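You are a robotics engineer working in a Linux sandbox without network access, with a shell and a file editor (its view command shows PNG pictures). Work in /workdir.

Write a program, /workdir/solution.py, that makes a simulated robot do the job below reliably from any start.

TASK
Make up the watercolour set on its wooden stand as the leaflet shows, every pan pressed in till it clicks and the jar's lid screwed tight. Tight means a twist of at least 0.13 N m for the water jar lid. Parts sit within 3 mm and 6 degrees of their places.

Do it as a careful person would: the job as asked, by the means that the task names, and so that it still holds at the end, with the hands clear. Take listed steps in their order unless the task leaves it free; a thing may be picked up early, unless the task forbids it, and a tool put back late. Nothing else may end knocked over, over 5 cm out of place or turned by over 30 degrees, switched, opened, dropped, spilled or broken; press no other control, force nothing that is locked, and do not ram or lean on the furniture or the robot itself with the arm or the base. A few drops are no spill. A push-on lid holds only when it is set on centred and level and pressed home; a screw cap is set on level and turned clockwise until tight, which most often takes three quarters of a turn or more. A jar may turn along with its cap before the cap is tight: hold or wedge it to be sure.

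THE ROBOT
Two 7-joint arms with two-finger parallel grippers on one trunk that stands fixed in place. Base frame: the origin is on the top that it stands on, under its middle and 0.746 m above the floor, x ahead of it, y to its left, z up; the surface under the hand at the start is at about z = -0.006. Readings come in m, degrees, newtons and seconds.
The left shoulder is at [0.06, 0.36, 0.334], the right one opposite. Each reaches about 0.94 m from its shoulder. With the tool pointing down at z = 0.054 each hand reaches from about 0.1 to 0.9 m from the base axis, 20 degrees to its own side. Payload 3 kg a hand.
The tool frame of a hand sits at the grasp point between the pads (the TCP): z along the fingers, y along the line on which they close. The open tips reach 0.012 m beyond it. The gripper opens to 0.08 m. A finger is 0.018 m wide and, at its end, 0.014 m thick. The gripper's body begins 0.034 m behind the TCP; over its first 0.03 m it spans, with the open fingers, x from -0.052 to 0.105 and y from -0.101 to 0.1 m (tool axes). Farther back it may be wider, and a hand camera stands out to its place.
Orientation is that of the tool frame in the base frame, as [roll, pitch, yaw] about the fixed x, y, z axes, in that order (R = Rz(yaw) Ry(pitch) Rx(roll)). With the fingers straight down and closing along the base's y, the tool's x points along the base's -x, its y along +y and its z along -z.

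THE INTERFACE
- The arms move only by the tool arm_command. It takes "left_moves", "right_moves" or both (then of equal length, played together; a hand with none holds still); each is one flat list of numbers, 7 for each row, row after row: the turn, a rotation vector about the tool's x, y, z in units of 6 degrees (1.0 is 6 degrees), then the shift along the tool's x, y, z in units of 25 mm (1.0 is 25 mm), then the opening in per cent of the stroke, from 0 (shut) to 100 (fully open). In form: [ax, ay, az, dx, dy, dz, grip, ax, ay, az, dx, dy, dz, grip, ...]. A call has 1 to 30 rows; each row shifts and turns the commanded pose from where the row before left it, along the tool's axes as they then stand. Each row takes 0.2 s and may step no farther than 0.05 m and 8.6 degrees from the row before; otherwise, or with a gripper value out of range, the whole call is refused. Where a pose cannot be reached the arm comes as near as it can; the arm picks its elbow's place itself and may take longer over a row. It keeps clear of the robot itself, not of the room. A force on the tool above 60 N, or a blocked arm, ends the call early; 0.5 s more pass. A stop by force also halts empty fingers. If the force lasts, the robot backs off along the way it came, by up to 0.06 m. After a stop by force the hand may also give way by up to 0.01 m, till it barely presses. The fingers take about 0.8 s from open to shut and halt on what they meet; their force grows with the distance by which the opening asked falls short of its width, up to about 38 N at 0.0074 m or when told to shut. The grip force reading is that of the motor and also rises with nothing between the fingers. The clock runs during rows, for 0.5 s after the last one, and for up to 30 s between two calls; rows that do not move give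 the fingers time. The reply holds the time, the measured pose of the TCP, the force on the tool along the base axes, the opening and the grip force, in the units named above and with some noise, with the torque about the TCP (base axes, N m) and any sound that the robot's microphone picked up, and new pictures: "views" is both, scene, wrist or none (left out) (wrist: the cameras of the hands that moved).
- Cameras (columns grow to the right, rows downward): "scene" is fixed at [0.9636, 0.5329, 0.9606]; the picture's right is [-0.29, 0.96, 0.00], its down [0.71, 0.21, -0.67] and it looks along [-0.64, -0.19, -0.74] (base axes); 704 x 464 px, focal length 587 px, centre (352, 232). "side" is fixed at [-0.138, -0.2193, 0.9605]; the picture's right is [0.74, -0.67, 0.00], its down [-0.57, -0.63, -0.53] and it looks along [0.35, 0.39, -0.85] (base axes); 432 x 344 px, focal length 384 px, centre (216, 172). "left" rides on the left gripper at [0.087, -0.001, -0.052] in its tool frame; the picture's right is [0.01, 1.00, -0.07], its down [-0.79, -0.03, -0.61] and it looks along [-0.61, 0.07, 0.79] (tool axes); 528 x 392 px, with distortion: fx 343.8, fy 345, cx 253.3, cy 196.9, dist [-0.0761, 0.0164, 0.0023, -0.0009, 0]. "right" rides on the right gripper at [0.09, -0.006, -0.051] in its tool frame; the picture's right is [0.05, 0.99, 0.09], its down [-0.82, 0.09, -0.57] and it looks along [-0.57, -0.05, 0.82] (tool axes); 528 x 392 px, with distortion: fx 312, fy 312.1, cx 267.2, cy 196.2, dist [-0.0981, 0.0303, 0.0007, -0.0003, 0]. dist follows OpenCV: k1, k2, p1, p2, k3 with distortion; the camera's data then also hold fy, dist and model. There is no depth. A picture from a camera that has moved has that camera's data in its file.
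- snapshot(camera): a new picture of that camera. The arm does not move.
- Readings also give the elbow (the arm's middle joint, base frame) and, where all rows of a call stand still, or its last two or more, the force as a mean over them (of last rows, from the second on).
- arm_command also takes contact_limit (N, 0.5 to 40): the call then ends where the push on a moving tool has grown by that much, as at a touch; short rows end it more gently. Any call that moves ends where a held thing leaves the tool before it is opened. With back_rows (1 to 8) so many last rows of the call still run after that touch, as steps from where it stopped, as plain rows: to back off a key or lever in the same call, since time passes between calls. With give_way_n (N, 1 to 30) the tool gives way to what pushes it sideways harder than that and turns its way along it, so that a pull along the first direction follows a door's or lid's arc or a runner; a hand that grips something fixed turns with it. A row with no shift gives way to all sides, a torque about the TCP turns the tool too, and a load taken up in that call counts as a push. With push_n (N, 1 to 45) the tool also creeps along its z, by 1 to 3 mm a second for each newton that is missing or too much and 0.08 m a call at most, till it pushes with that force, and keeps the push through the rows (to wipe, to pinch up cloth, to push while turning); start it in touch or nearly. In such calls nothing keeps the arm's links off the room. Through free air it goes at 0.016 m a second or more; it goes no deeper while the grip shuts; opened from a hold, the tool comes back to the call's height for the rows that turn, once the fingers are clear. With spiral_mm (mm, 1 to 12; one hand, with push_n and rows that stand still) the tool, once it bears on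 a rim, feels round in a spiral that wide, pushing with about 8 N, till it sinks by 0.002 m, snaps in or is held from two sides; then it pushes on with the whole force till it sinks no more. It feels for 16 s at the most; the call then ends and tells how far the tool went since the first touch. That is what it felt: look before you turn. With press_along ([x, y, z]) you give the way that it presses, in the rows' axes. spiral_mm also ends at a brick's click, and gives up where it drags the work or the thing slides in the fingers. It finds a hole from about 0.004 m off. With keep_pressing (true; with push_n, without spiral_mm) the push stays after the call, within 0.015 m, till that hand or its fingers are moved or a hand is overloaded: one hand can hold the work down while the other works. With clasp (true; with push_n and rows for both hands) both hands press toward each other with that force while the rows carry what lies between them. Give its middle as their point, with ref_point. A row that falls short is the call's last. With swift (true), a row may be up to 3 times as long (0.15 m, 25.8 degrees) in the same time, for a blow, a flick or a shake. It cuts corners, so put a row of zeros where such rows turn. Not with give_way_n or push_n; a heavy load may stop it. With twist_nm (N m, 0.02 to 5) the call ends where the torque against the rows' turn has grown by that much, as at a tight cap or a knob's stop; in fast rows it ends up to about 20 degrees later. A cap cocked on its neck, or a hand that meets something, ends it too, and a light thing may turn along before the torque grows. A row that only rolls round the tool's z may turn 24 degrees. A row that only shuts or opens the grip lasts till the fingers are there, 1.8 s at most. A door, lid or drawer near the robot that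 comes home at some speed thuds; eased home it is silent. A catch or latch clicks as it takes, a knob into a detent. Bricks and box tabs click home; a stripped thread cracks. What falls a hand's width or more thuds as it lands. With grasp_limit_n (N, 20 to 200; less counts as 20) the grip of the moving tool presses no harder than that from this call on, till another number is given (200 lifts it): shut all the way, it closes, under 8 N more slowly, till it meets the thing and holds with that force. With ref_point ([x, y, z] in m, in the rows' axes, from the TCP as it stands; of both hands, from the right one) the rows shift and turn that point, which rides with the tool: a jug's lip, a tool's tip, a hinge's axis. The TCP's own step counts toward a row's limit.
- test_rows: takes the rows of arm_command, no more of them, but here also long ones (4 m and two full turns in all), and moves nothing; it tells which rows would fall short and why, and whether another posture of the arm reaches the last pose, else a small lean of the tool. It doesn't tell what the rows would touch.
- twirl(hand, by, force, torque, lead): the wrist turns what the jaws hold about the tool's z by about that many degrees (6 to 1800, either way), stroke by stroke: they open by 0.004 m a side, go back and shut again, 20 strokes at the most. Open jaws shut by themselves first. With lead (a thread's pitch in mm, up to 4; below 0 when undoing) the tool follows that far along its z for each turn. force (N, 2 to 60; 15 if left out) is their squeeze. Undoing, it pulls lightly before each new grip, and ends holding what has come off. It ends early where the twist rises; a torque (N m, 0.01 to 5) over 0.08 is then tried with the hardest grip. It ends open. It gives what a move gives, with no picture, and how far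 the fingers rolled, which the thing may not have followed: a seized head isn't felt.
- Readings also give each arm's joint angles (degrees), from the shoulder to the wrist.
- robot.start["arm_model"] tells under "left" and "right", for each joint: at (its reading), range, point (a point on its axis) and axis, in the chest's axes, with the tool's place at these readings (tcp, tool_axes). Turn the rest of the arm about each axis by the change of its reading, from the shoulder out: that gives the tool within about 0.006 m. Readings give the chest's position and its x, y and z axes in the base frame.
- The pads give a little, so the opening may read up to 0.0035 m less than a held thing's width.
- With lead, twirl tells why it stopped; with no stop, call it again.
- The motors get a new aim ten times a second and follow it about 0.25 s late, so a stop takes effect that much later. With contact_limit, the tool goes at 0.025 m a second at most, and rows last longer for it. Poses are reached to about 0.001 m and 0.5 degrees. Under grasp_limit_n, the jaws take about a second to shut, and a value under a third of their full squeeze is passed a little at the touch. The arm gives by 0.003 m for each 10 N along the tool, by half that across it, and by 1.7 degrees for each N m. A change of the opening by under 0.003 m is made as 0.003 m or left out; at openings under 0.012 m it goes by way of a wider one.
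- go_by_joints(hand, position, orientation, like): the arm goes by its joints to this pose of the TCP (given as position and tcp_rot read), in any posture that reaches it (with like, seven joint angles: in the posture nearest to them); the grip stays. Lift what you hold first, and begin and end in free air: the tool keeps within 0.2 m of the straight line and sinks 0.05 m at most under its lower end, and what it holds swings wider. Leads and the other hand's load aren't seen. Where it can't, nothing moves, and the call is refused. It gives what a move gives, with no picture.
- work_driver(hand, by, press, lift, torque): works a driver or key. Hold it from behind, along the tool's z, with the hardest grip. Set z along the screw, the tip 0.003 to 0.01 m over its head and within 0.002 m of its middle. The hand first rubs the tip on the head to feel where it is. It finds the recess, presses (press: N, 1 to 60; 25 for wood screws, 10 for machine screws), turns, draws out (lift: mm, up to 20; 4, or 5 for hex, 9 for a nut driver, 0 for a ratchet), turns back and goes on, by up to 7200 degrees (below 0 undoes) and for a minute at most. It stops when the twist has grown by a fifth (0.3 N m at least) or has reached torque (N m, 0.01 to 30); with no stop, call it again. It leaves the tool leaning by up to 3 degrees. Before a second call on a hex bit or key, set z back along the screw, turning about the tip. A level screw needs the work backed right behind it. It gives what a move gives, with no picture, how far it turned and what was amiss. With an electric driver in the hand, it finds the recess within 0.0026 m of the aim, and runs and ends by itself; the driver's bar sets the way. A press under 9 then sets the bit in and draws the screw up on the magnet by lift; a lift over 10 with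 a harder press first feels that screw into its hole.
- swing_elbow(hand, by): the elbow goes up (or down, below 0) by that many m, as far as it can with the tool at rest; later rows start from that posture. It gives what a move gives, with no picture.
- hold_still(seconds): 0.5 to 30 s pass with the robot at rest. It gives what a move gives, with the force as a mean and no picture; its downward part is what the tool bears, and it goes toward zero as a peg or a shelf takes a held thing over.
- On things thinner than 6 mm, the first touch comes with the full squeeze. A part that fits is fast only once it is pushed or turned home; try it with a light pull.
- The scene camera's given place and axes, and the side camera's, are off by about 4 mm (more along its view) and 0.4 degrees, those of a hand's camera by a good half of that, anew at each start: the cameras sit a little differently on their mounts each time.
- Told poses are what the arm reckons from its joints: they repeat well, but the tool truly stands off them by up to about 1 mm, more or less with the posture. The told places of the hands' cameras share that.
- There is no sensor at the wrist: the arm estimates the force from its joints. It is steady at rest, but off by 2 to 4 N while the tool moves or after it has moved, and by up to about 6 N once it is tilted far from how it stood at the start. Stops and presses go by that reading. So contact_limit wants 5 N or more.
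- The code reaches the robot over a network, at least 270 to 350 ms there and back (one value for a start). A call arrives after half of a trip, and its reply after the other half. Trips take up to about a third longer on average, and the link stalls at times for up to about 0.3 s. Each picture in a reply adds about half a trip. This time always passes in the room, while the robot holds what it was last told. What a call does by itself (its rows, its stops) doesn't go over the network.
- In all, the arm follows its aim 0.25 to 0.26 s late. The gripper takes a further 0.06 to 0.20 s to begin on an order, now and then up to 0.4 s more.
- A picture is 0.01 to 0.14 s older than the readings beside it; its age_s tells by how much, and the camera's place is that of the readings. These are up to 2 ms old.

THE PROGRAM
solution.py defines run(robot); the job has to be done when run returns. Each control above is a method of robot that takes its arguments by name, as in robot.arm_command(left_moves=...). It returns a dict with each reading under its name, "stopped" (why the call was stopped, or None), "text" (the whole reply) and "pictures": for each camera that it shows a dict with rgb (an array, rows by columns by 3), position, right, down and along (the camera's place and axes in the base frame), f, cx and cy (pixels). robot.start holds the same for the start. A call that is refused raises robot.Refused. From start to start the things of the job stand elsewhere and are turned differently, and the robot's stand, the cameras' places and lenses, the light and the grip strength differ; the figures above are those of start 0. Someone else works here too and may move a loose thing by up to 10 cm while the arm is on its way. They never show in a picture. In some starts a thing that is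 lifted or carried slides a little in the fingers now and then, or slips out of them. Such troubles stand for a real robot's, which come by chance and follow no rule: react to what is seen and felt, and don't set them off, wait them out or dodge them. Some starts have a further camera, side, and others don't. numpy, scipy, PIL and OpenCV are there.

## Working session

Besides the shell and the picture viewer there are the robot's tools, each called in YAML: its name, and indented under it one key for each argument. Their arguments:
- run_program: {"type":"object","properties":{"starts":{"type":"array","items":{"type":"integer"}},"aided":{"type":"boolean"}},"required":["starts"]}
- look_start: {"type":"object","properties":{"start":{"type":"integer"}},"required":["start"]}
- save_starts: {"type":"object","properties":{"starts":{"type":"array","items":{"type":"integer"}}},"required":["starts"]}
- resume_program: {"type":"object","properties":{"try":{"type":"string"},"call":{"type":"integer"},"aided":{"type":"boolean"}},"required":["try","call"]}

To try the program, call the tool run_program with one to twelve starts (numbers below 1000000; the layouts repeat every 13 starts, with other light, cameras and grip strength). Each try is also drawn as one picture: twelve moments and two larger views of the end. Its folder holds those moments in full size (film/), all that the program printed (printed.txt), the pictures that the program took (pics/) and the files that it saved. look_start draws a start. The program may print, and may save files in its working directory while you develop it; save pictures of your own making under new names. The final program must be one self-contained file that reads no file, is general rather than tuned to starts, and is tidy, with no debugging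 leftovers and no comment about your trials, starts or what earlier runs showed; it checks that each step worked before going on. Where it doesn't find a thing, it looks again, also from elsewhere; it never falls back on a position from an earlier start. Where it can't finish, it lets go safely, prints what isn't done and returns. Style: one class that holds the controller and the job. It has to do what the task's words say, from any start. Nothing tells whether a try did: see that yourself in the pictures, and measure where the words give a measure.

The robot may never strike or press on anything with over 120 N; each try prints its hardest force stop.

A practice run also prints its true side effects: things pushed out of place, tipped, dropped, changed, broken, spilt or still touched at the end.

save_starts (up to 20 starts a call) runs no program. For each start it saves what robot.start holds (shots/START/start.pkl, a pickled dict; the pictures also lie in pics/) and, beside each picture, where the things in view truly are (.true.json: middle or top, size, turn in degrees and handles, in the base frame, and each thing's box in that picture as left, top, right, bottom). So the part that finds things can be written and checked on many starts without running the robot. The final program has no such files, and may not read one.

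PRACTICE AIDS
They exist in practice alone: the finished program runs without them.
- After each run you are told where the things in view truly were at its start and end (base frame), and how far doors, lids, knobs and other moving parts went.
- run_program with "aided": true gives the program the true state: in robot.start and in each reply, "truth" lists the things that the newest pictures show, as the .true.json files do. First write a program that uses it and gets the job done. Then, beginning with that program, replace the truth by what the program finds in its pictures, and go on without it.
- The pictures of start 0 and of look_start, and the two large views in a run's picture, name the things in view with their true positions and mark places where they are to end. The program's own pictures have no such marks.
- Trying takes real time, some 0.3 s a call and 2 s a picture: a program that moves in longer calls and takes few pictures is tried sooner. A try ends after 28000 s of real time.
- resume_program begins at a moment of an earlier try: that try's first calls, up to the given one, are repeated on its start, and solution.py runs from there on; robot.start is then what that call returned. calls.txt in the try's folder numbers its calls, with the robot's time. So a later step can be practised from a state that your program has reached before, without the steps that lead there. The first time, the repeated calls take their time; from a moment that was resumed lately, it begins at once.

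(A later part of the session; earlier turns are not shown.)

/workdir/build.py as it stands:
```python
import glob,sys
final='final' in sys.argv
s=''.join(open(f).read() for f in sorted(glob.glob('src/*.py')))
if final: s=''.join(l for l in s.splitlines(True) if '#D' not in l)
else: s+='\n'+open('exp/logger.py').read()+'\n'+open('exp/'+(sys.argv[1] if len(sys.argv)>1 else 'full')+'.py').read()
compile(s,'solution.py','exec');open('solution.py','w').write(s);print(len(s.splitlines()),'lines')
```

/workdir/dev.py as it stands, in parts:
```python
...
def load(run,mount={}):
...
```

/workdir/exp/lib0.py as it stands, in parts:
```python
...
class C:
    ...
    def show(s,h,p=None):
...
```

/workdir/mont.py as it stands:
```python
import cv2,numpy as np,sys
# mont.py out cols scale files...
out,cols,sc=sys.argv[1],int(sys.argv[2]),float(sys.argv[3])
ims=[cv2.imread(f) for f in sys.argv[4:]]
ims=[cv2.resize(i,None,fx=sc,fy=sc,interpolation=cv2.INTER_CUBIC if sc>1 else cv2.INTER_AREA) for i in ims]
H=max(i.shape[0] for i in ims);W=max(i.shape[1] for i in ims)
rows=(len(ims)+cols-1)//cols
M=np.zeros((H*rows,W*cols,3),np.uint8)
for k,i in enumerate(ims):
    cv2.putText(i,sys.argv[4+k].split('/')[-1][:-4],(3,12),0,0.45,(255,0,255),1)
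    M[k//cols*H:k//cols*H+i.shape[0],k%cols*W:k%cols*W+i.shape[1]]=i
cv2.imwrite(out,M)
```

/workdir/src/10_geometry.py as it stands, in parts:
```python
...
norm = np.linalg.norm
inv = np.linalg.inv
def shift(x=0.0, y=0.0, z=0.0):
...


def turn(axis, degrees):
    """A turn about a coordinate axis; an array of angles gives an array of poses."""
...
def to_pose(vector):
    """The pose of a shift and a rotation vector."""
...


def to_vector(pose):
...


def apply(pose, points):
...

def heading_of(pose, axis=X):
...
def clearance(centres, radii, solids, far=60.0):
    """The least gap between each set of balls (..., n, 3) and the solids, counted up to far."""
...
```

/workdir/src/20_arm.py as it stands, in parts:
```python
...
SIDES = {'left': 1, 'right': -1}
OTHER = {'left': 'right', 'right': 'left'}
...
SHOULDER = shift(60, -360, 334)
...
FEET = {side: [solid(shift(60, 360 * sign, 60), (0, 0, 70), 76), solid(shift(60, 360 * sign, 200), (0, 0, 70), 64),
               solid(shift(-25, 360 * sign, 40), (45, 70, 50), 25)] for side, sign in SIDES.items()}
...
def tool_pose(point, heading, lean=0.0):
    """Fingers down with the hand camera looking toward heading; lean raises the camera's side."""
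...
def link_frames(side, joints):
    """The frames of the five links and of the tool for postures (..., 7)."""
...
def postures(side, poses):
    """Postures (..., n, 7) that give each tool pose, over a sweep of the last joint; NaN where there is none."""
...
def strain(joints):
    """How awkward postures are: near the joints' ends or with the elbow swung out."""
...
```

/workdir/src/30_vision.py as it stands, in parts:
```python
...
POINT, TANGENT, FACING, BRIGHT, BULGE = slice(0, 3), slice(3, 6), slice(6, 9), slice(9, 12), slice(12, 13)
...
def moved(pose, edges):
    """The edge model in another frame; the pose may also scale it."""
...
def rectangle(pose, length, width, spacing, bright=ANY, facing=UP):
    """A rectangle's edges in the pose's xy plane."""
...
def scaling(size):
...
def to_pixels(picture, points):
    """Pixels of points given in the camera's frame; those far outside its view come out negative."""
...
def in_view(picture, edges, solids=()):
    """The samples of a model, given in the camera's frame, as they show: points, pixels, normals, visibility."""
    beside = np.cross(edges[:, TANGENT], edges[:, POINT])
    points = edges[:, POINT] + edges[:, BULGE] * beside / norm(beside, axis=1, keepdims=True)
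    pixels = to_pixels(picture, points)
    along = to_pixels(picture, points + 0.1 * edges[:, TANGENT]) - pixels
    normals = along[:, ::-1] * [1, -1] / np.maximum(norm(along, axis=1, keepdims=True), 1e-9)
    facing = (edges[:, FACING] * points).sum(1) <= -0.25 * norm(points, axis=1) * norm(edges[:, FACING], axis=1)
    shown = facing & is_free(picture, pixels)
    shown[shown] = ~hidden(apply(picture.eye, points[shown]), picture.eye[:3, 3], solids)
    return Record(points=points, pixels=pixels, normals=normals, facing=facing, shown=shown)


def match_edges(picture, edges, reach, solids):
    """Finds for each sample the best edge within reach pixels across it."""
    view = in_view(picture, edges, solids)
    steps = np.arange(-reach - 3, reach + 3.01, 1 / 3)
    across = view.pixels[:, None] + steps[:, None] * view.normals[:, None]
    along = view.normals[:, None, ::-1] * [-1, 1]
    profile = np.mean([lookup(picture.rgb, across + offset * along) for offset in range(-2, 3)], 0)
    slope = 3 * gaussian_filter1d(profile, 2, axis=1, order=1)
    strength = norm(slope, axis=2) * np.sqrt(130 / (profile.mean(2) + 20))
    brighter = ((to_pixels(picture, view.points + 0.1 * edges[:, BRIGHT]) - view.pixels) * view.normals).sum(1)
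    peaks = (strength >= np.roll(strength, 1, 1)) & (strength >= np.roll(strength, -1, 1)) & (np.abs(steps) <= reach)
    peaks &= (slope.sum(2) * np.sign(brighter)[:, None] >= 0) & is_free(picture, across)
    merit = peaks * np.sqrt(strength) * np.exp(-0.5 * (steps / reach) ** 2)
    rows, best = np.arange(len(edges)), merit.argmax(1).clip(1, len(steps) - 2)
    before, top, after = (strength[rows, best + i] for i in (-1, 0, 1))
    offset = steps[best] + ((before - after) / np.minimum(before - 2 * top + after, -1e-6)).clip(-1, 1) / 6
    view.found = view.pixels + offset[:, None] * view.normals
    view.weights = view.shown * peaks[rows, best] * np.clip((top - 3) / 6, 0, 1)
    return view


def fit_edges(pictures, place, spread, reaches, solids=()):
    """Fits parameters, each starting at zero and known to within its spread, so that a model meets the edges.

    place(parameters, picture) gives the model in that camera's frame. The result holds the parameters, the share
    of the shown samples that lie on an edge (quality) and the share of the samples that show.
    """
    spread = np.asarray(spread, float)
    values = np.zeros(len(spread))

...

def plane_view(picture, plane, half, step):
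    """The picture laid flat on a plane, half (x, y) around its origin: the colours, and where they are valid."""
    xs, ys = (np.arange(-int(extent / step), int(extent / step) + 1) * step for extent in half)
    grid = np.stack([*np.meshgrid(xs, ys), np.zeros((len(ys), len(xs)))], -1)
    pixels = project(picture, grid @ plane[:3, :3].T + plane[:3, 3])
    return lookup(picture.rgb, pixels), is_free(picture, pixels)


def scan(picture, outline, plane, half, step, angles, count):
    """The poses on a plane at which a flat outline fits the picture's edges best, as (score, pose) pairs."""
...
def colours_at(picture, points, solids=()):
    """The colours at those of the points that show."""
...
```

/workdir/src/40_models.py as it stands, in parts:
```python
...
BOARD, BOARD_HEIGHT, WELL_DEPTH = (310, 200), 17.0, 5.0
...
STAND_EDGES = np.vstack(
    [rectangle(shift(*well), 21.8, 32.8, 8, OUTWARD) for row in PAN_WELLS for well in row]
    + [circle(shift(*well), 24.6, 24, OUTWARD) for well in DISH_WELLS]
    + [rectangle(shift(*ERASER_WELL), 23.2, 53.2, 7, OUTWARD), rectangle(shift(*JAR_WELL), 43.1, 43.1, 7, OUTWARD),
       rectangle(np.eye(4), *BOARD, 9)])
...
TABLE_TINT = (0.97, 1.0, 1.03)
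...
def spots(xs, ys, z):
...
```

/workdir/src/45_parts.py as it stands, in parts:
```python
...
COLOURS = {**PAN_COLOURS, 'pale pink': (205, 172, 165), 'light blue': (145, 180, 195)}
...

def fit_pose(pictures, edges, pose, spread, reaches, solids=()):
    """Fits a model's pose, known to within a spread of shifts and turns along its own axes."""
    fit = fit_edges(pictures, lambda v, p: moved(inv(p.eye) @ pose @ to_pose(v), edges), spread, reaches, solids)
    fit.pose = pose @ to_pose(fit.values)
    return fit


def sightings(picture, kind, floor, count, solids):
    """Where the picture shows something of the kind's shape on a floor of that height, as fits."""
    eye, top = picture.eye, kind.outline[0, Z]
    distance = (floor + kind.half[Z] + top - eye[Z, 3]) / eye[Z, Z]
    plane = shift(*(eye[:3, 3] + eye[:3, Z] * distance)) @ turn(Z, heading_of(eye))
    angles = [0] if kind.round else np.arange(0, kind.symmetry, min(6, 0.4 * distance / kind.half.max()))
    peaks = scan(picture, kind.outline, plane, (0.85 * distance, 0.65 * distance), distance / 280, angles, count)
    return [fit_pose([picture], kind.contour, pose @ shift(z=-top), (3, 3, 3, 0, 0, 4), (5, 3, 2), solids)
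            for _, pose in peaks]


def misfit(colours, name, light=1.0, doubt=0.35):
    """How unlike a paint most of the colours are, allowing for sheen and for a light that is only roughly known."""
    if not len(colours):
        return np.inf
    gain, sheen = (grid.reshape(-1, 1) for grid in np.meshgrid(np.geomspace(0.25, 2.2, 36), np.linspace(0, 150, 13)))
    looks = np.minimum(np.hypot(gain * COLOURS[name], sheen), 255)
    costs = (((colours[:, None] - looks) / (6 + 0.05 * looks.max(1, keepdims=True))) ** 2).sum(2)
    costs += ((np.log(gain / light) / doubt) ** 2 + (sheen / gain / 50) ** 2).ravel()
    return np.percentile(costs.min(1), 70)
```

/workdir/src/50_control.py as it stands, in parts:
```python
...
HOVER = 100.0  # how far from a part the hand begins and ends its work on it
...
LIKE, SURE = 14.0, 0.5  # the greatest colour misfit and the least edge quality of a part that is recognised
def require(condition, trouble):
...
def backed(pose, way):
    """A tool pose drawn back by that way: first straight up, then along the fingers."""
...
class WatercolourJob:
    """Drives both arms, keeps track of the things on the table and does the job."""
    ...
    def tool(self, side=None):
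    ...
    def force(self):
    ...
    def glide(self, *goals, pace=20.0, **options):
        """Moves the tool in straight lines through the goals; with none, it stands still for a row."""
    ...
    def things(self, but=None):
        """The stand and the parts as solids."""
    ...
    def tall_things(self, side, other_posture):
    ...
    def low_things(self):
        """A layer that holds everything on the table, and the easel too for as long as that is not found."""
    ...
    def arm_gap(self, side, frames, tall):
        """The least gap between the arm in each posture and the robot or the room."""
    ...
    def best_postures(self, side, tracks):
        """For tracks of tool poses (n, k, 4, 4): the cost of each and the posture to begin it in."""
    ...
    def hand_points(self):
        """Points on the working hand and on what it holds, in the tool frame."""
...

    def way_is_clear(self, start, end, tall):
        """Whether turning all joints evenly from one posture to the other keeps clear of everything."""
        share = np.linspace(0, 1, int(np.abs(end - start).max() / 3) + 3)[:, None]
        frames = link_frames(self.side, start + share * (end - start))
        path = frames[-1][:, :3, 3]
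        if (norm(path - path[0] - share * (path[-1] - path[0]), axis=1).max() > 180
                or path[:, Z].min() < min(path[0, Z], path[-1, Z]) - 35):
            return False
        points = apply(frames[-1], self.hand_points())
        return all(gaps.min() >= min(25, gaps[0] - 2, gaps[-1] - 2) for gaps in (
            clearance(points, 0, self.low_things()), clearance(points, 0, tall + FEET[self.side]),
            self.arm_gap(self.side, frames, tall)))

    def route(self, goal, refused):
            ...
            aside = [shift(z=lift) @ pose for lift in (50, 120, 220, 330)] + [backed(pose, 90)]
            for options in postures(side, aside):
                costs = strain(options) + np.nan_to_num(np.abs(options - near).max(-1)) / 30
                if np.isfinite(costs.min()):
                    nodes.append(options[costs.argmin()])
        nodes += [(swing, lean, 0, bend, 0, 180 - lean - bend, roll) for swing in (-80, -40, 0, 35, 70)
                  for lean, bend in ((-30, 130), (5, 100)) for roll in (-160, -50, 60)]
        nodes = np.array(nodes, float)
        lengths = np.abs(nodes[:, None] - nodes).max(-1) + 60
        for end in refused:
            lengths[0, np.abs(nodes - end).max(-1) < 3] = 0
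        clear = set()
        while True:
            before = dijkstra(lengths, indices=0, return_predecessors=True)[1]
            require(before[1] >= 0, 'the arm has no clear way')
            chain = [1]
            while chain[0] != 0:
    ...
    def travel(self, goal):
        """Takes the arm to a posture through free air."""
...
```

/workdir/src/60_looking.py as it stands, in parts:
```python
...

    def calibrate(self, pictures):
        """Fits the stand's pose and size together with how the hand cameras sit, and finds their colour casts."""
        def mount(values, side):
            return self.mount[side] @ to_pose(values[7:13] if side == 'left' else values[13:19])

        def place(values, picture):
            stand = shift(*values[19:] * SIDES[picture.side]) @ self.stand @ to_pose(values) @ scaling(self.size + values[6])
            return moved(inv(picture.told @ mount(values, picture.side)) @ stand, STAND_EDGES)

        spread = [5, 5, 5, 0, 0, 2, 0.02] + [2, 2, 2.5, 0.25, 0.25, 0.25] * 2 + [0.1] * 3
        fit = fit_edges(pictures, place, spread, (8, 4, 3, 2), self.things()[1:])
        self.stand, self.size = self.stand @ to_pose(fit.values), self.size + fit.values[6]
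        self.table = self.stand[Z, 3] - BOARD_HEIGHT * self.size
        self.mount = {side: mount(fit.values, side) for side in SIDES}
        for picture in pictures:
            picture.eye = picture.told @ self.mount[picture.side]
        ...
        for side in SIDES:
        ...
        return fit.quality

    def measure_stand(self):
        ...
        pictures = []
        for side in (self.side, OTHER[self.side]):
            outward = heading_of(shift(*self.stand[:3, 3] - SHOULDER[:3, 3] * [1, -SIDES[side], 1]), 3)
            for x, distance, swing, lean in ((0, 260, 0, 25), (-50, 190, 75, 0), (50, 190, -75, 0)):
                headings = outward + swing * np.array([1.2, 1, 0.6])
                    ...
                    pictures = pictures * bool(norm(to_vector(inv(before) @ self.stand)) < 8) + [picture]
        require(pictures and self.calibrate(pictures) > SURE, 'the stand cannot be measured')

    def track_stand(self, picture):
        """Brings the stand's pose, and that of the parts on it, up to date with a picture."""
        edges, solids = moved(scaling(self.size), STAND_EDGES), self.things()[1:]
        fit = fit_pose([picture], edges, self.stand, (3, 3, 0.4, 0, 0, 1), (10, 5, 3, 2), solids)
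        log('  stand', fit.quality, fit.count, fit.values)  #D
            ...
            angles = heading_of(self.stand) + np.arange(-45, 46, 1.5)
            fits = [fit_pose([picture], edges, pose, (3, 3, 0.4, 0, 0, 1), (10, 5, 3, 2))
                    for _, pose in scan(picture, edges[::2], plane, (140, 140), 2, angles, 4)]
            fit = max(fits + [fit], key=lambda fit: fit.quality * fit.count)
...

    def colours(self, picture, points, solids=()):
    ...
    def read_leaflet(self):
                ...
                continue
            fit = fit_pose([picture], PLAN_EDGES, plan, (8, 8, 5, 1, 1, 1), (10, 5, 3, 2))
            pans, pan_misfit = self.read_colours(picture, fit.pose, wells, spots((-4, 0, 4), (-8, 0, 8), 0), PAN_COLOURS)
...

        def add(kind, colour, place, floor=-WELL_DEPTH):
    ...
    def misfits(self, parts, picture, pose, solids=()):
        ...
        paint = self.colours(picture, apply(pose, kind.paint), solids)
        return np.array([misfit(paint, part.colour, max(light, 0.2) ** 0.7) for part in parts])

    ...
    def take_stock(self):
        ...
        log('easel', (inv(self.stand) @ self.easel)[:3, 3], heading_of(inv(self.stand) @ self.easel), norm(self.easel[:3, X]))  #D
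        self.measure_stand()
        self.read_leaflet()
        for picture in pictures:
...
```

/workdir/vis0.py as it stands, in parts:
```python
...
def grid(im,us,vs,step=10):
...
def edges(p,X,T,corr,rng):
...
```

run_program:
  starts: [3,8]

```text
start 3: the program ran to its end; ended at 118 s after 49 calls; force stops 0; side effects: none; picture: runs/008_start3/film.png
truly, at the start (base frame, m): wooden paint stand middle [0.35, -0.157, 0.014], turned -88.0 degrees; mixing dish middle [0.203, -0.392, 0.007], turned 9.0 degrees; mixing dish middle [0.211, -0.472, 0.007], turned 2.0 degrees; square water jar middle [0.136, -0.505, 0.021], turned -90.0 degrees; block eraser middle [0.292, -0.392, 0.006], turned 24.0 degrees; red round brush middle [0.457, -0.474, 0.018], turned -85.0 degrees; blue wash brush middle [0.377, -0.48, 0.018], turned -85.0 degrees; yellow sketching pencil middle [0.417, -0.475, 0.018], turned -85.0 degrees; white paint pan middle [0.273, 0.094, 0.012], turned -76.0 degrees; yellow paint pan middle [0.2, 0.128, 0.012], turned -76.0 degrees; grey paint pan middle [0.26, 0.143, 0.012], turned -76.0 degrees; red paint pan middle [0.248, 0.193, 0.012], turned -76.0 degrees; pink paint pan middle [0.175, 0.227, 0.012], turned -76.0 degrees; green paint pan middle [0.235, 0.242, 0.012], turned -76.0 degrees; blue paint pan middle [0.212, 0.078, 0.012], turned -76.0 degrees; teal paint pan middle [0.333, 0.109, 0.012], turned -76.0 degrees
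truly, at the end (base frame, m): wooden paint stand middle [0.35, -0.157, 0.014], turned -88.0 degrees; mixing dish middle [0.203, -0.392, 0.007], turned 9.0 degrees; mixing dish middle [0.211, -0.472, 0.007], turned 2.0 degrees; square water jar middle [0.136, -0.505, 0.021], turned -90.0 degrees; block eraser middle [0.292, -0.392, 0.006], turned 24.0 degrees; red round brush middle [0.457, -0.474, 0.018], turned -85.0 degrees; blue wash brush middle [0.377, -0.48, 0.018], turned -85.0 degrees; yellow sketching pencil middle [0.417, -0.475, 0.018], turned -85.0 degrees; white paint pan middle [0.273, 0.094, 0.012], turned -76.0 degrees; yellow paint pan middle [0.2, 0.128, 0.012], turned -76.0 degrees; grey paint pan middle [0.26, 0.143, 0.012], turned -76.0 degrees; red paint pan middle [0.248, 0.193, 0.012], turned -76.0 degrees; pink paint pan middle [0.175, 0.227, 0.012], turned -76.0 degrees; green paint pan middle [0.235, 0.242, 0.012], turned -76.0 degrees; blue paint pan middle [0.212, 0.078, 0.012], turned -76.0 degrees; teal paint pan middle [0.333, 0.109, 0.012], turned -76.0 degrees

start 8: the program ran to its end; ended at 164 s after 83 calls; force stops 0; side effects: none; picture: runs/008_start8/film.png
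truly, at the start (base frame, m): wooden paint stand middle [0.253, 0.217, 0.006], turned -135.0 degrees; mixing dish middle [0.016, 0.137, 0.0], turned -16.0 degrees; mixing dish middle [0.075, 0.065, 0.0], turned -68.0 degrees; square water jar middle [-0.089, 0.03, 0.013], turned -162.0 degrees; block eraser middle [0.145, -0.003, -0.001], turned -53.0 degrees; red round brush middle [0.188, -0.195, 0.01], turned -167.0 degrees; blue wash brush middle [0.17, -0.119, 0.01], turned -167.0 degrees; yellow sketching pencil middle [0.181, -0.157, 0.01], turned -167.0 degrees; white paint pan middle [0.359, 0.45, 0.005], turned -147.0 degrees; yellow paint pan middle [0.367, 0.528, 0.005], turned -147.0 degrees; teal paint pan middle [0.393, 0.399, 0.005], turned -147.0 degrees; red paint pan middle [0.442, 0.505, 0.005], turned -147.0 degrees; pink paint pan middle [0.45, 0.583, 0.005], turned -147.0 degrees; purple paint pan middle [0.518, 0.481, 0.005], turned -147.0 degrees; blue paint pan middle [0.325, 0.501, 0.005], turned -147.0 degrees; green paint pan middle [0.484, 0.532, 0.005], turned -147.0 degrees
truly, at the end (base frame, m): wooden paint stand middle [0.253, 0.217, 0.006], turned -135.0 degrees; mixing dish middle [0.016, 0.137, 0.0], turned -16.0 degrees; mixing dish middle [0.075, 0.065, 0.0], turned -68.0 degrees; square water jar middle [-0.089, 0.03, 0.013], turned -162.0 degrees; block eraser middle [0.145, -0.003, -0.001], turned -53.0 degrees; red round brush middle [0.188, -0.195, 0.01], turned -167.0 degrees; blue wash brush middle [0.17, -0.119, 0.01], turned -167.0 degrees; yellow sketching pencil middle [0.181, -0.157, 0.01], turned -167.0 degrees; white paint pan middle [0.359, 0.45, 0.005], turned -147.0 degrees; yellow paint pan middle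 [0.367, 0.528, 0.005], turned -147.0 degrees; teal paint pan middle [0.393, 0.399, 0.005], turned -147.0 degrees; red paint pan middle [0.442, 0.505, 0.005], turned -147.0 degrees; pink paint pan middle [0.45, 0.583, 0.005], turned -147.0 degrees; purple paint pan middle [0.518, 0.481, 0.005], turned -147.0 degrees; blue paint pan middle [0.325, 0.501, 0.005], turned -147.0 degrees; green paint pan middle [0.484, 0.532, 0.005], turned -147.0 degrees
```

```bash
cd /workdir && for r in runs/008*; do grep -v '^  #' $r/log.txt | cut -c1-260; grep REFUSED $r/log.txt | cut -c1-250; done
```

```text
calib 1. [ 350.48 -155.78   15.42] -87.51 1. [-0.09 -0.02 -0.02] [ 3.82  2.26  3.9   0.22  0.03 -0.04] [ 0.4   0.31 -1.52 -0.13  0.05 -0.06] [1.11 0.96 0.94] [1.   1.02 0.98]
easel [-71.67 147.12 -17.2 ] 3.98 1.09
  stand 1. 390 [-0.33 -0.03 -0.23  0.    0.    0.02]
  stand 1. 267 [ 1.32 -1.12  0.4   0.    0.   -0.02]
  stand 1. 310 [-0.98  1.87 -0.32  0.    0.    0.  ]
  stand 1. 401 [ 0.79 -0.78 -0.23  0.    0.    0.02]
  stand 1. 361 [-0.5  -0.52  0.34  0.    0.   -0.03]
  stand 1. 281 [ 1.06  1.24 -0.36  0.    0.    0.  ]
calib 1. [ 350.27 -156.8    14.86] -87.37 1. [-0.18 -0.21  0.13] [ 2.24  2.28  4.18  0.19  0.22 -0.15] [-0.66 -0.29 -1.19 -0.09  0.09 -0.18] [1.1  0.96 0.94] [1.   1.02 0.98]
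leaflet 1. [ 2.06 -0.88  0.98 -0.    0.13  0.06] ['white', 'yellow', 'grey', 'red', 'pink', 'green', 'blue', 'teal', 'orange', 'brown', 'purple', 'black'] 24.93 ['yellow', 'blue', 'red'] 11.58
found yellow pencil [ 416.79 -476.14   18.74] -85 q 1. 1. cost 2.97 [2.97]
found blue brush [ 376.87 -476.35   19.88] 95 q 0.9 1. cost 4.4 [4.4 inf]
found red brush [ 457.06 -475.65   16.99] -85 q 0.86 1. cost 8.58 [8.58  inf]
found light blue jar [ 136.28 -505.47   20.63] 90 q 0.98 1. cost 2.21 [2.21]
found white dish [ 202.65 -392.24    6.  ] 94 q 1. 1. cost 2.03 [2.03 2.03]
found white dish [ 210.73 -472.42    5.77] 94 q 1. 1. cost 1.4 [1.4 1.4]
found pale pink eraser [ 291.57 -392.18    7.24] -156 q 1. 1. cost 1.99 [1.99]
found black lid [ 284.07 -544.92    8.1 ] 64 q 0.83 1. cost 4.77 [4.77]
found yellow pan [199.16 127.24  20.44] -75 q 1. 1. cost 3. [ 3.   11.93]
found green pan [233.13 243.95  12.72] -76 q 0.73 1. cost 9.54 [9.54  inf]
found white pan [272.03  94.27  15.39] -75 q 1. 1. cost 0.69 [0.69 1.79]
found grey pan [475.79 136.08  16.52] -84 q 1. 0.46 cost 6.01 [6.01 7.02]
found red pan [248.86 192.1   11.39] -76 q 1. 1. cost 3.22 [ 3.22 12.87]
found pink pan [259.85 142.87  15.71] -74 q 0.82 1. cost 13.48 [4.97 8.24]
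found blue pan [213.32  79.14  11.01] -75 q 1. 1. cost 1.25 [1.25  inf]
found teal pan [334.36 110.06   9.69] -76 q 1. 1. cost 2.48 [ 2.48 12.8 ]
found orange pan [322.86 159.23  13.71] -74 q 0.79 1. cost 8.53 [8.16 8.53]
found brown pan [308.96 207.71  10.03] -76 q 1. 1. cost 2.14 [2.14 8.91]
found purple pan [296.83 259.04   8.25] -76 q 0.9 1. cost 4.34 [ 4.34 10.12]
found black pan [187.79 176.91   9.77] -76 q 0.79 1. cost 6.33 [ 6.33 11.2 ]
calib 1. [251.08 215.66  11.24] -134.97 0.97 [-0.02  0.04 -0.02] [-0.11  1.56  2.01  0.14 -0.08  0.2 ] [2.73 0.8  3.86 0.12 0.32 0.08] [1.05 0.99 0.96] [1.07 1.02 0.91]
easel [-122.94  196.09  -16.19] -1.65 1.06
NO VIEW [233.39 233.33  11.24] 260 0
  stand 1. 291 [ 0.04  1.06 -1.24  0.    0.    0.18]
  stand 0.99 333 [-0.21 -3.28 -0.87  0.    0.    0.06]
  stand 1. 387 [ 0.19  2.45  1.56  0.    0.   -0.22]
  stand 0.99 289 [-1.42  1.37  0.17  0.    0.   -0.01]
  stand 1. 281 [ 1.23 -2.05 -0.05  0.    0.    0.01]
calib 0.97 [252.22 217.37   7.37] -134.62 0.97 [ 0.37 -0.05 -0.01] [ 1.63  0.81  5.51  0.12  0.03 -0.13] [ 1.88  0.84  6.82  0.02  0.26 -0.11] [1.06 0.99 0.95] [1.08 1.02 0.91]
leaflet 1. [-7.97 -6.32 -4.95 -0.2   0.12  0.17] ['white', 'yellow', 'teal', 'red', 'pink', 'purple', 'blue', 'green', 'grey', 'brown', 'orange', 'black'] 14.88 ['yellow', 'blue', 'red'] 2.12
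found yellow pencil [ 183.03 -155.52   10.56] -166 q 1. 1. cost 2.84 [2.84]
found blue brush [ 173.37 -118.37    9.24] -166 q 1. 1. cost 3.02 [3.02  inf]
found red brush [ 191.58 -194.49    8.84] -167 q 0.98 1. cost 3.57 [3.57  inf]
found light blue jar [-88.84  30.33  12.04] 108 q 0.89 1. cost 6.87 [6.87]
NO VIEW [55.99 87.84  0.92] 235.69 52
NO VIEW [74.93 65.07  0.05] 235.69 66
NO VIEW [ 56.86 282.11  -1.14] 235.69 18
NO VIEW [ 251.21 -156.41   -0.2 ] 235.69 101
found white dish [74.5  65.55 -1.71] 91 q 1. 1. cost 1.78 [1.78 1.78]
found white dish [ 15.72 137.74  -1.72] 91 q 1. 1. cost 0.91 [0.91 0.91]
found pale pink eraser [143.78  -2.48   0.77] 127 q 1. 1. cost 2.91 [2.91]
found black lid [ 67.82 -53.37  -3.14] -120 q 0.84 1. cost 4.66 [4.66]
found yellow pan [366.02 527.49   6.02] 35 q 0.66 1. cost 10.45 [10.45 15.71]
found purple pan [518.39 479.18   2.1 ] 34 q 1. 1. cost 1.69 [ 1.69 10.21]
found white pan [357.46 449.52   9.  ] 34 q 0.74 1. cost 8.24 [ 8.24 12.08]
found teal pan [390.7  394.49   1.38] 35 q 0.72 1. cost 8.38 [8.38  inf]
found red pan [443.04 506.78  13.11] 34 q 1. 1. cost 1.32 [1.32 7.03]
found pink pan [450.84 582.7   13.58] 34 q 1. 1. cost 1.73 [1.73 3.37]
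found blue pan [323.26 498.32   4.55] 34 q 0.72 1. cost 9.16 [9.16  inf]
found green pan [483.08 532.6    3.58] 34 q 1. 1. cost 2.11 [2.11  inf]
found grey pan [399.16 476.79   4.59] 35 q 0.72 1. cost 7.17 [7.17 9.78]
found brown pan [476.11 451.73   2.67] 34 q 0.96 1. cost 1.45 [1.45 7.86]
found orange pan [433.52 421.96  -0.47] 34 q 1. 1. cost 0.86 [ 0.86 11.81]
found black pan [409.92 555.66   4.52] 33 q 1. 1. cost 2.96 [1.55 2.96]
  #40 REFUSED go_by_joints left [-0.03  0.07  0.32] [ 74. -46.  38. 154.  10.  76.  42.] it found no way there; nothing moved
  #42 REFUSED go_by_joints left [-0.03  0.07  0.32] [ 74. -46.  38. 154.  10.  76.  42.] it found no way there; nothing moved
  #43 REFUSED go_by_joints left [-0.03  0.06  0.34] [ 72. -45.  38. 150.   9.  78.  42.] it found no way there; nothing moved
  #45 REFUSED go_by_joints left [-0.03  0.06  0.34] [ 72. -45.  38. 150.   9.  78.  42.] it found no way there; nothing moved
  #46 REFUSED go_by_joints left [-0.04  0.05  0.29] [ 67. -43.  46. 153.  14.  69.  42.] it found no way there; nothing moved
  #48 REFUSED go_by_joints left [-0.04  0.05  0.29] [ 67. -43.  46. 153.  14.  69.  42.] it found no way there; nothing moved
  #49 REFUSED go_by_joints left [-0.09  0.04  0.41] [ 62. -45.  44. 135.  18.  88.  50.] it found no way there; nothing moved
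  #51 REFUSED go_by_joints left [-0.09  0.04  0.41] [ 62. -45.  44. 135.  18.  88.  50.] it found no way there; nothing moved
  #52 REFUSED go_by_joints left [-0.11  0.03  0.64] [103. -19.  14.  90.  -4. 117.  70.] it found no way there; nothing moved
  #54 REFUSED go_by_joints left [-0.13  0.03  0.4 ] [ 64. -41.  47. 133.  19.  86.  54.] it found no way there; nothing moved
  #55 REFUSED go_by_joints left [-0.16  0.03  0.36] [ 54. -53.  60. 135.  29.  83.  94.] it found no way there; nothing moved
  #60 REFUSED go_by_joints left [-0.04  0.01  0.39] [ 95. -40.  14. 148.  -2.  65.  50.] it found no way there; nothing moved
  #61 REFUSED go_by_joints left [-0.16  0.03  0.59] [ 54. -39.  48. 100.  13. 109.  98.] it found no way there; nothing moved
  #62 REFUSED go_by_joints left [-0.16  0.03  0.52] [ 57. -43.  48. 113.  16. 100.  98.] it found no way there; nothing moved
  #64 REFUSED go_by_joints left [-0.16  0.03  0.59] [ 54. -39.  48. 100.  13. 109.  98.] it found no way there; nothing moved
  #65 REFUSED go_by_joints left [-0.17  0.03  0.61] [ 48. -39.  51.  94.  15. 113.  98.] it found no way there; nothing moved
  #67 REFUSED go_by_joints left [ 0.05 -0.15  0.57] [60. -9. 24. 93. 12. 92. 82.] it found no way there; nothing moved
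  #68 REFUSED go_by_joints left [-0.14  0.04  0.56] [ 65. -30.  40. 103.  14. 112.  54.] it found no way there; nothing moved
  #69 REFUSED go_by_joints left [-0.19  0.03  0.69] [ 28. -32.  63.  65.  18. 129.  98.] it found no way there; nothing moved
```

```bash
cd /workdir && cat >> dev.py <<'E'
def log(*a): print(*a)
def job(run,k=-1):
    """offline job object from a dumped state"""
    exec(''.join(open(f).read() for f in sorted(glob.glob('/workdir/src/[5-9]*.py'))),globals())
    S=[]
    with open(f'/workdir/runs/{run}/state.pkl','rb') as f:
        while True:
            try:S.append(pickle.load(f))
            except EOFError:break
    j=WatercolourJob.__new__(WatercolourJob);j.__dict__.update(S[k]);return j
E
python mont.py v/a.png 3 1 $(ls runs/008_start3/pics/*png | tail -4) $(ls runs/008_start8/pics/*png | tail -2); grep -B3 -E 'leaflet|blue brush' runs/008_start3/log.txt | cut -c1-100
```

```text
calib 1. [ 350.27 -156.8    14.86] -87.37 1. [-0.18 -0.21  0.13] [ 2.24  2.28  4.18  0.19  0.22 -0.1
  #31 70s/49 go_by l [ 499.8 -204.1  184.1] [-180.   10.  174.] F [-1. -2. -1.] w 80. q [ 62.  35. -
  #32 71s/50 arm_c l [ 499.7 -204.   184. ] [-180.   10.  174.] F [-1. -2. -2.] w 80. {'views': 'wri
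leaflet 1. [ 2.06 -0.88  0.98 -0.    0.13  0.06] ['white', 'yellow', 'grey', 'red', 'pink', 'green',
--
found yellow pencil [ 416.79 -476.14   18.74] -85 q 1. 1. cost 2.97 [2.97]
  #35 83s/64 go_by l [ 403.6 -376.   174.6] [180.  15.  90.] F [-0. -1. -1.] w 80. q [ 56.  53.  12.
  #36 84s/65 arm_c l [ 403.5 -376.2  174.9] [180.  15.  90.] F [-0. -1. -0.] w 80. {'views': 'wrist'
found blue brush [ 376.87 -476.35   19.88] 95 q 0.9 1. cost 4.4 [4.4 inf]
```

View /workdir/v/a.png

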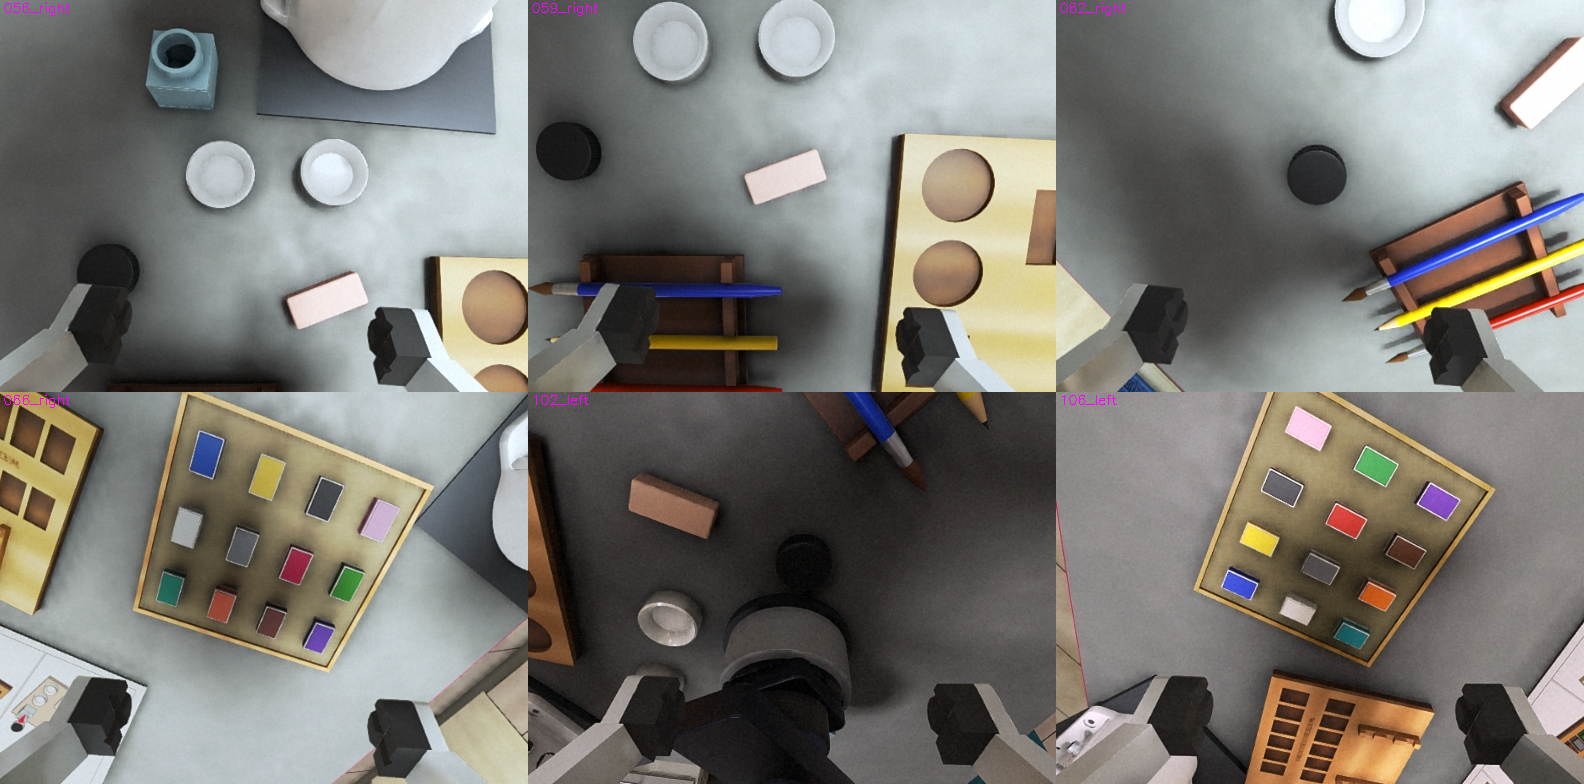

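```bash
cd /workdir && cat > ed.py <<'E'
def sub(f,*pairs):
    import glob
    f=glob.glob(f'/workdir/src/{f}*')[0];s=open(f).read()
    for a,b in zip(pairs[::2],pairs[1::2]):
        if isinstance(a,tuple):
            i=s.index(a[0]);k=s.index(a[1],i) if a[1] else len(s);s=s[:i]+b+s[k:]
        else:
            assert s.count(a)==1,(s.count(a),a);s=s.replace(a,b)
    open(f,'w').write(s)
E
python - <<'E'
from ed import sub
sub('30',"    view.weights = view.shown * peaks[rows, best] * np.clip((top - 3) / 6, 0, 1)\n",
"""    view.evidence = view.shown[:, None] * peaks * np.clip((strength - 3) / 6, 0, 1)
    view.weights = view.evidence[rows, best]
""",("def fit_edges","def plane_view"),'''def vote(evidence, slopes):
    """The change of parameters that puts most samples on an edge, from the evidence across each and its slopes."""
    random = np.random.default_rng(0)
    draws = 1.3 * random.normal(size=(6000, slopes.shape[1]))
    fine = 1 / np.maximum(np.sqrt((slopes ** 2).mean(0)), 1.5)
    for blur in (4, 2.5, 2):
        smooth = gaussian_filter1d(evidence, blur, axis=1) * blur * 2.5
        columns = np.rint(3 * draws @ slopes.T + evidence.shape[1] // 2).astype(int).clip(0, evidence.shape[1] - 1)
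        scores = smooth[np.arange(len(slopes)), columns].sum(1) - 0.005 * len(slopes) * (draws ** 2).sum(1)
        best = draws[np.argsort(-scores)[:60]]
        draws = np.vstack([best, np.repeat(best, 25, 0) + 0.7 * fine * random.normal(size=(1500, len(fine)))])
    return best[0]


def fit_edges(pictures, place, spread, reaches, solids=(), voting=False):
    """Fits parameters, each starting at zero and known to within its spread, so that a model meets the edges.

    place(parameters, picture) gives the model in that camera's frame. Edges are looked for within each of the reaches
    in turn; with voting, the first one is searched as a whole. The result holds the parameters, the share of the shown
    samples that lie on an edge (quality), and the number and the share of the samples that show.
    """
    spread = np.asarray(spread, float)
    values = np.zeros(len(spread))

    def misses(values):
        parts = []
        for picture, view in zip(pictures, views):
            points = place(values * spread, picture)[:, POINT] + view.bulge
            parts.append(((to_pixels(picture, points) - view.found) * view.normals).sum(1))
        return np.concatenate(parts)[shown]

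    for reach in reaches:
        views = [match_edges(picture, place(values * spread, picture), reach, solids) for picture in pictures]
        shown = np.concatenate([view.shown for view in views])
        if not shown.any():
            return Record(values=0 * spread, count=0, shown=0.0, quality=0.0)
        weights = np.concatenate([view.weights for view in views])[shown]
        start = misses(values)
        slopes = np.transpose([(misses(values + 1e-3 * unit) - start) / 1e-3 for unit in np.eye(len(values))])
        if voting:
            values, voting = vote(np.vstack([view.evidence for view in views])[shown], slopes), False
            continue
        change = np.zeros(len(values))
        for tolerance in np.geomspace(reach, max(reach / 6, 0.4), 5):
            trust = weights / (1 + ((start + slopes @ change) / tolerance) ** 2) / 0.6 ** 2
            change = -np.linalg.solve((slopes.T * trust) @ slopes + np.eye(len(values)), (slopes.T * trust) @ start + values)
        values = values + change
    leeway = np.maximum(170 / np.concatenate([view.points[:, Z] for view in views])[shown], 1)
    return Record(values=values * spread, count=shown.sum(), shown=shown.sum() / sum(view.facing.sum() for view in views),
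                  quality=np.mean(weights * (np.abs(misses(values)) < leeway)))


''',"Record(points=points, pixels=pixels,","Record(points=points, bulge=points - edges[:, POINT], pixels=pixels,")
sub('45',("def fit_pose","def sightings"),'''def fit_pose(pictures, edges, pose, spread, solids=()):
    """Fits a model's pose, known to within a spread of shifts and turns along its own axes."""
    distance = min(norm(picture.eye[:3, 3] - pose[:3, 3]) for picture in pictures)
    reach = int(min(900 * max(spread[:3]) / distance, 60)) + 4
    fit = fit_edges(pictures, lambda v, p: moved(inv(p.eye) @ pose @ to_pose(v), edges), spread, (reach, 2, 2), solids, True)
    fit.pose = pose @ to_pose(fit.values)
    return fit


''',("    angles = [0] if kind.round","def misfit"),'''    angles = [0] if kind.round else np.arange(0, min(kind.symmetry, 180), min(6, 0.4 * distance / kind.half.max()))
    peaks = scan(picture, kind.outline, plane, (0.85 * distance, 0.7 * distance), distance / 280, angles, count)
    spread = (12, 2, 2, 0, 0, 1) if kind.long else (3, 3, 2, 0, 0, 4)
    return [fit_pose([picture], kind.edges if distance < 360 else kind.contour, pose @ shift(z=-top) @ flip, spread, solids)
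            for _, pose in peaks for flip in turn(Z, range(0, kind.symmetry, 180))]


''',("    gain, sheen = (grid","    return np.percentile"),'''    gain, sheen, hue = (grid.reshape(-1, 1) for grid in np.meshgrid(
        np.geomspace(0.25, 2.2, 30), np.linspace(0, 150, 11), np.radians(range(-15, 16, 5))))
    paint = Rotation.from_rotvec(hue * np.full(3, 3 ** -0.5)).apply(COLOURS[name]).clip(0)
    looks = np.minimum(np.hypot(gain * paint, sheen), 255)
    costs = (((colours[:, None] - looks) / (6 + 0.04 * looks.max(1, keepdims=True))) ** 2).sum(2)
    costs += ((np.log(gain / light) / doubt) ** 2 + (sheen / gain / 50) ** 2 + (hue / 0.12) ** 2).ravel()
''')
sub('50',("    def way_is_clear","        lengths = np.abs"),'''    def gaps(self, joints, tall):
        """For postures of the working arm: the gaps of the hand to the table's things and to the rest, and of the arm."""
        frames = link_frames(self.side, joints)
        points = apply(frames[-1], self.hand_points())
        return np.array([clearance(points, 0, self.low_things()), clearance(points, 0, tall + FEET[self.side]),
                         self.arm_gap(self.side, frames, tall)])

    def way_is_clear(self, start, end, tall):
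        """Whether turning all joints evenly from one posture to the other keeps clear of everything."""
        share = np.linspace(0, 1, int(np.abs(end - start).max() / 3) + 3)[:, None]
        joints = start + share * (end - start)
        path = link_frames(self.side, joints)[-1][:, :3, 3]
        if (norm(path - path[0] - share * (path[-1] - path[0]), axis=1).max() > 180
                or path[:, Z].min() < min(path[0, Z], path[-1, Z]) - 35):
            return False
        return all(gaps.min() >= min(25, gaps[0] - 2, gaps[-1] - 2) for gaps in self.gaps(joints, tall))

    def route(self, goal, refused):
        """Postures that lead to the goal by clear joint moves, leaving out the refused moves."""
        side = self.side
        start, tall = self.joints(side), self.tall_things(side, self.joints(OTHER[side]))
        nodes = [(swing, lean, 0, bend, 0, 180 - lean - bend, roll) for swing in range(-105, 141, 35)
                 for lean, bend in ((-55, 140), (-30, 130), (5, 100)) for roll in (-160, -50, 60)]
        for share in (0, 0.5, 1):
            near = start + share * (goal - start)
            pose = link_frames(side, near)[-1]
            aside = [shift(z=lift) @ pose for lift in (50, 120, 220, 330)] + [backed(pose, 90)]
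            aside += [shift(x, y, 50) @ pose for x, y in ((-90, 0), (90, 0), (0, -90), (0, 90))]
            for options in postures(side, aside):
                costs = strain(options) + np.nan_to_num(np.abs(options - near).max(-1)) / 30
                if np.isfinite(costs.min()):
                    nodes.append(options[costs.argmin()])
        nodes = np.vstack([start, goal, np.array(nodes)[self.gaps(nodes, tall).min(0) > 30]])
''')
sub('60',("    def calibrate","    def track_stand"),'''    def calibrate(self, pictures, height_spread, size_spread):
        """Fits the stand's pose and size together with how the hand cameras sit, and finds their colour casts."""
        def mount(values, side):
            return self.mount[side] @ to_pose(values[7:13] if side == 'left' else values[13:19])

        def place(values, picture):
            arm_error = shift(*values[19:].reshape(-1, 3)[[other is picture for other in pictures]][0])
            eye = arm_error @ picture.told @ mount(values, picture.side)
            return moved(inv(eye) @ self.stand @ to_pose(values) @ scaling(self.size + values[6]), STAND_EDGES)

        spread = [5, 5, height_spread, 0, 0, 2, size_spread] + [2, 2, 4, 0.25, 0.25, 0.25] * 2 + [0.4] * 3 * len(pictures)
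        fit = fit_edges(pictures, place, spread, (8, 4, 3, 2), self.things()[1:])
        require(fit.quality > SURE, 'the stand cannot be measured')
        self.stand, self.size = self.stand @ to_pose(fit.values), self.size + fit.values[6]
        self.table = self.stand[Z, 3] - BOARD_HEIGHT * self.size
        self.mount = {side: mount(fit.values, side) for side in SIDES}
        for picture in pictures:
            picture.eye = picture.told @ self.mount[picture.side]
        bare = apply(self.stand, rectangle(shift(z=-BOARD_HEIGHT), *np.add(BOARD, 70), 10)[:, POINT])
        for side in SIDES:
            greys = np.vstack([np.ones((0, 3))] + [colours_at(p, bare) + 1 for p in pictures if p.side == side])
            if len(greys):
                self.cast[side] = np.median(greys / greys.mean(1, keepdims=True), 0) / TABLE_TINT
        log('calib', fit.quality, self.stand[:3, 3], heading_of(self.stand), str(round(self.size, 4)), np.abs(fit.values[19:]).max(), *[to_vector(m) for m in self.mount.values()], *self.cast.values())  #D

    def feel_stand(self):
        """The height of the stand's top, felt with the shut fingers on a bare spot."""
        poses = [tool_pose((self.stand @ shift(45, 25, 12))[:3, 3], heading) for heading in range(0, 360, 30)]
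        costs, starts = self.best_postures(self.side, np.array([[backed(pose, HOVER), pose] for pose in poses]))
        if not np.isfinite(costs.min()):
            return self.stand[Z, 3]
        pose = poses[costs.argmin()]
        self.travel(starts[costs.argmin()])
        self.opening[self.side] = 0
        self.glide(backed(pose, 7))
        self.glide(backed(pose, -7), pace=1, contact_limit=6)
        height = self.tool()[Z, 3] - 12 + 0.02 * self.force()[Z]
        log('felt', height, self.stand[Z, 3])  #D
        self.glide(backed(pose, HOVER))
        return height if abs(height - self.stand[Z, 3]) < 6 else self.stand[Z, 3]

    def measure_stand(self, side):
        """Calibrates a hand's camera on the stand from close by."""
        pictures = []
        outward = heading_of(shift(*self.stand[:3, 3] - SHOULDER[:3, 3] * [1, -SIDES[side], 1]), 3)
        for x, distance, swing, lean in ((0, 260, 0, 25), (-50, 190, 80, 0), (50, 190, -80, 0)):
            headings = outward + swing + np.array([0, -20, 20])
            picture = self.view((self.stand @ shift(x, -25))[:3, 3], distance, [side], headings, (lean, 12, 35, 50))
            if picture:
                before = self.stand
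                self.track_stand(picture, 3)
                pictures = pictures * bool(norm(to_vector(inv(before) @ self.stand)) < 10) + [picture]
        if pictures:
            self.calibrate(pictures, 3, 0.005)
            self.stand[Z, 3] = self.feel_stand()
            self.calibrate(pictures, 0.1, 0.001)

''',"def track_stand(self, picture):","def track_stand(self, picture, height_spread=0.4):",
"edges, self.stand, (3, 3, 0.4, 0, 0, 1), (10, 5, 3, 2), solids)","edges, self.stand, spread, solids)",
"edges, solids = moved(scaling(self.size), STAND_EDGES), self.things()[1:]","edges, spread, solids = moved(scaling(self.size), STAND_EDGES), (3, 3, height_spread, 0, 0, 1), self.things()[1:]",
"pose, (3, 3, 0.4, 0, 0, 1), (10, 5, 3, 2))\n                    for","pose, spread) for",
"(8, 8, 5, 1, 1, 1), (10, 5, 3, 2))","(8, 8, 5, 1, 1, 1))",
"        self.calibrate(pictures)\n","        self.calibrate(pictures, 5, 0.02)\n",
"        self.measure_stand()\n","        for side in (self.side, OTHER[self.side]):\n            self.measure_stand(side)\n",
"        return np.array([misfit(paint, part.colour, max(light, 0.2) ** 0.7) for part in parts])",
"""        tip = self.colours(picture, apply(pose, spots(np.arange(72, 84, 2) * self.size, [0], 0))) if kind.long else []
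        return np.array([misfit(paint, part.colour, max(light, 0.2) ** 0.7)
                         + max(8 - misfit(tip, part.colour, max(light, 0.2) ** 0.7), 0) for part in parts])""")
E
python build.py stock
```

```text
1131 lines
```

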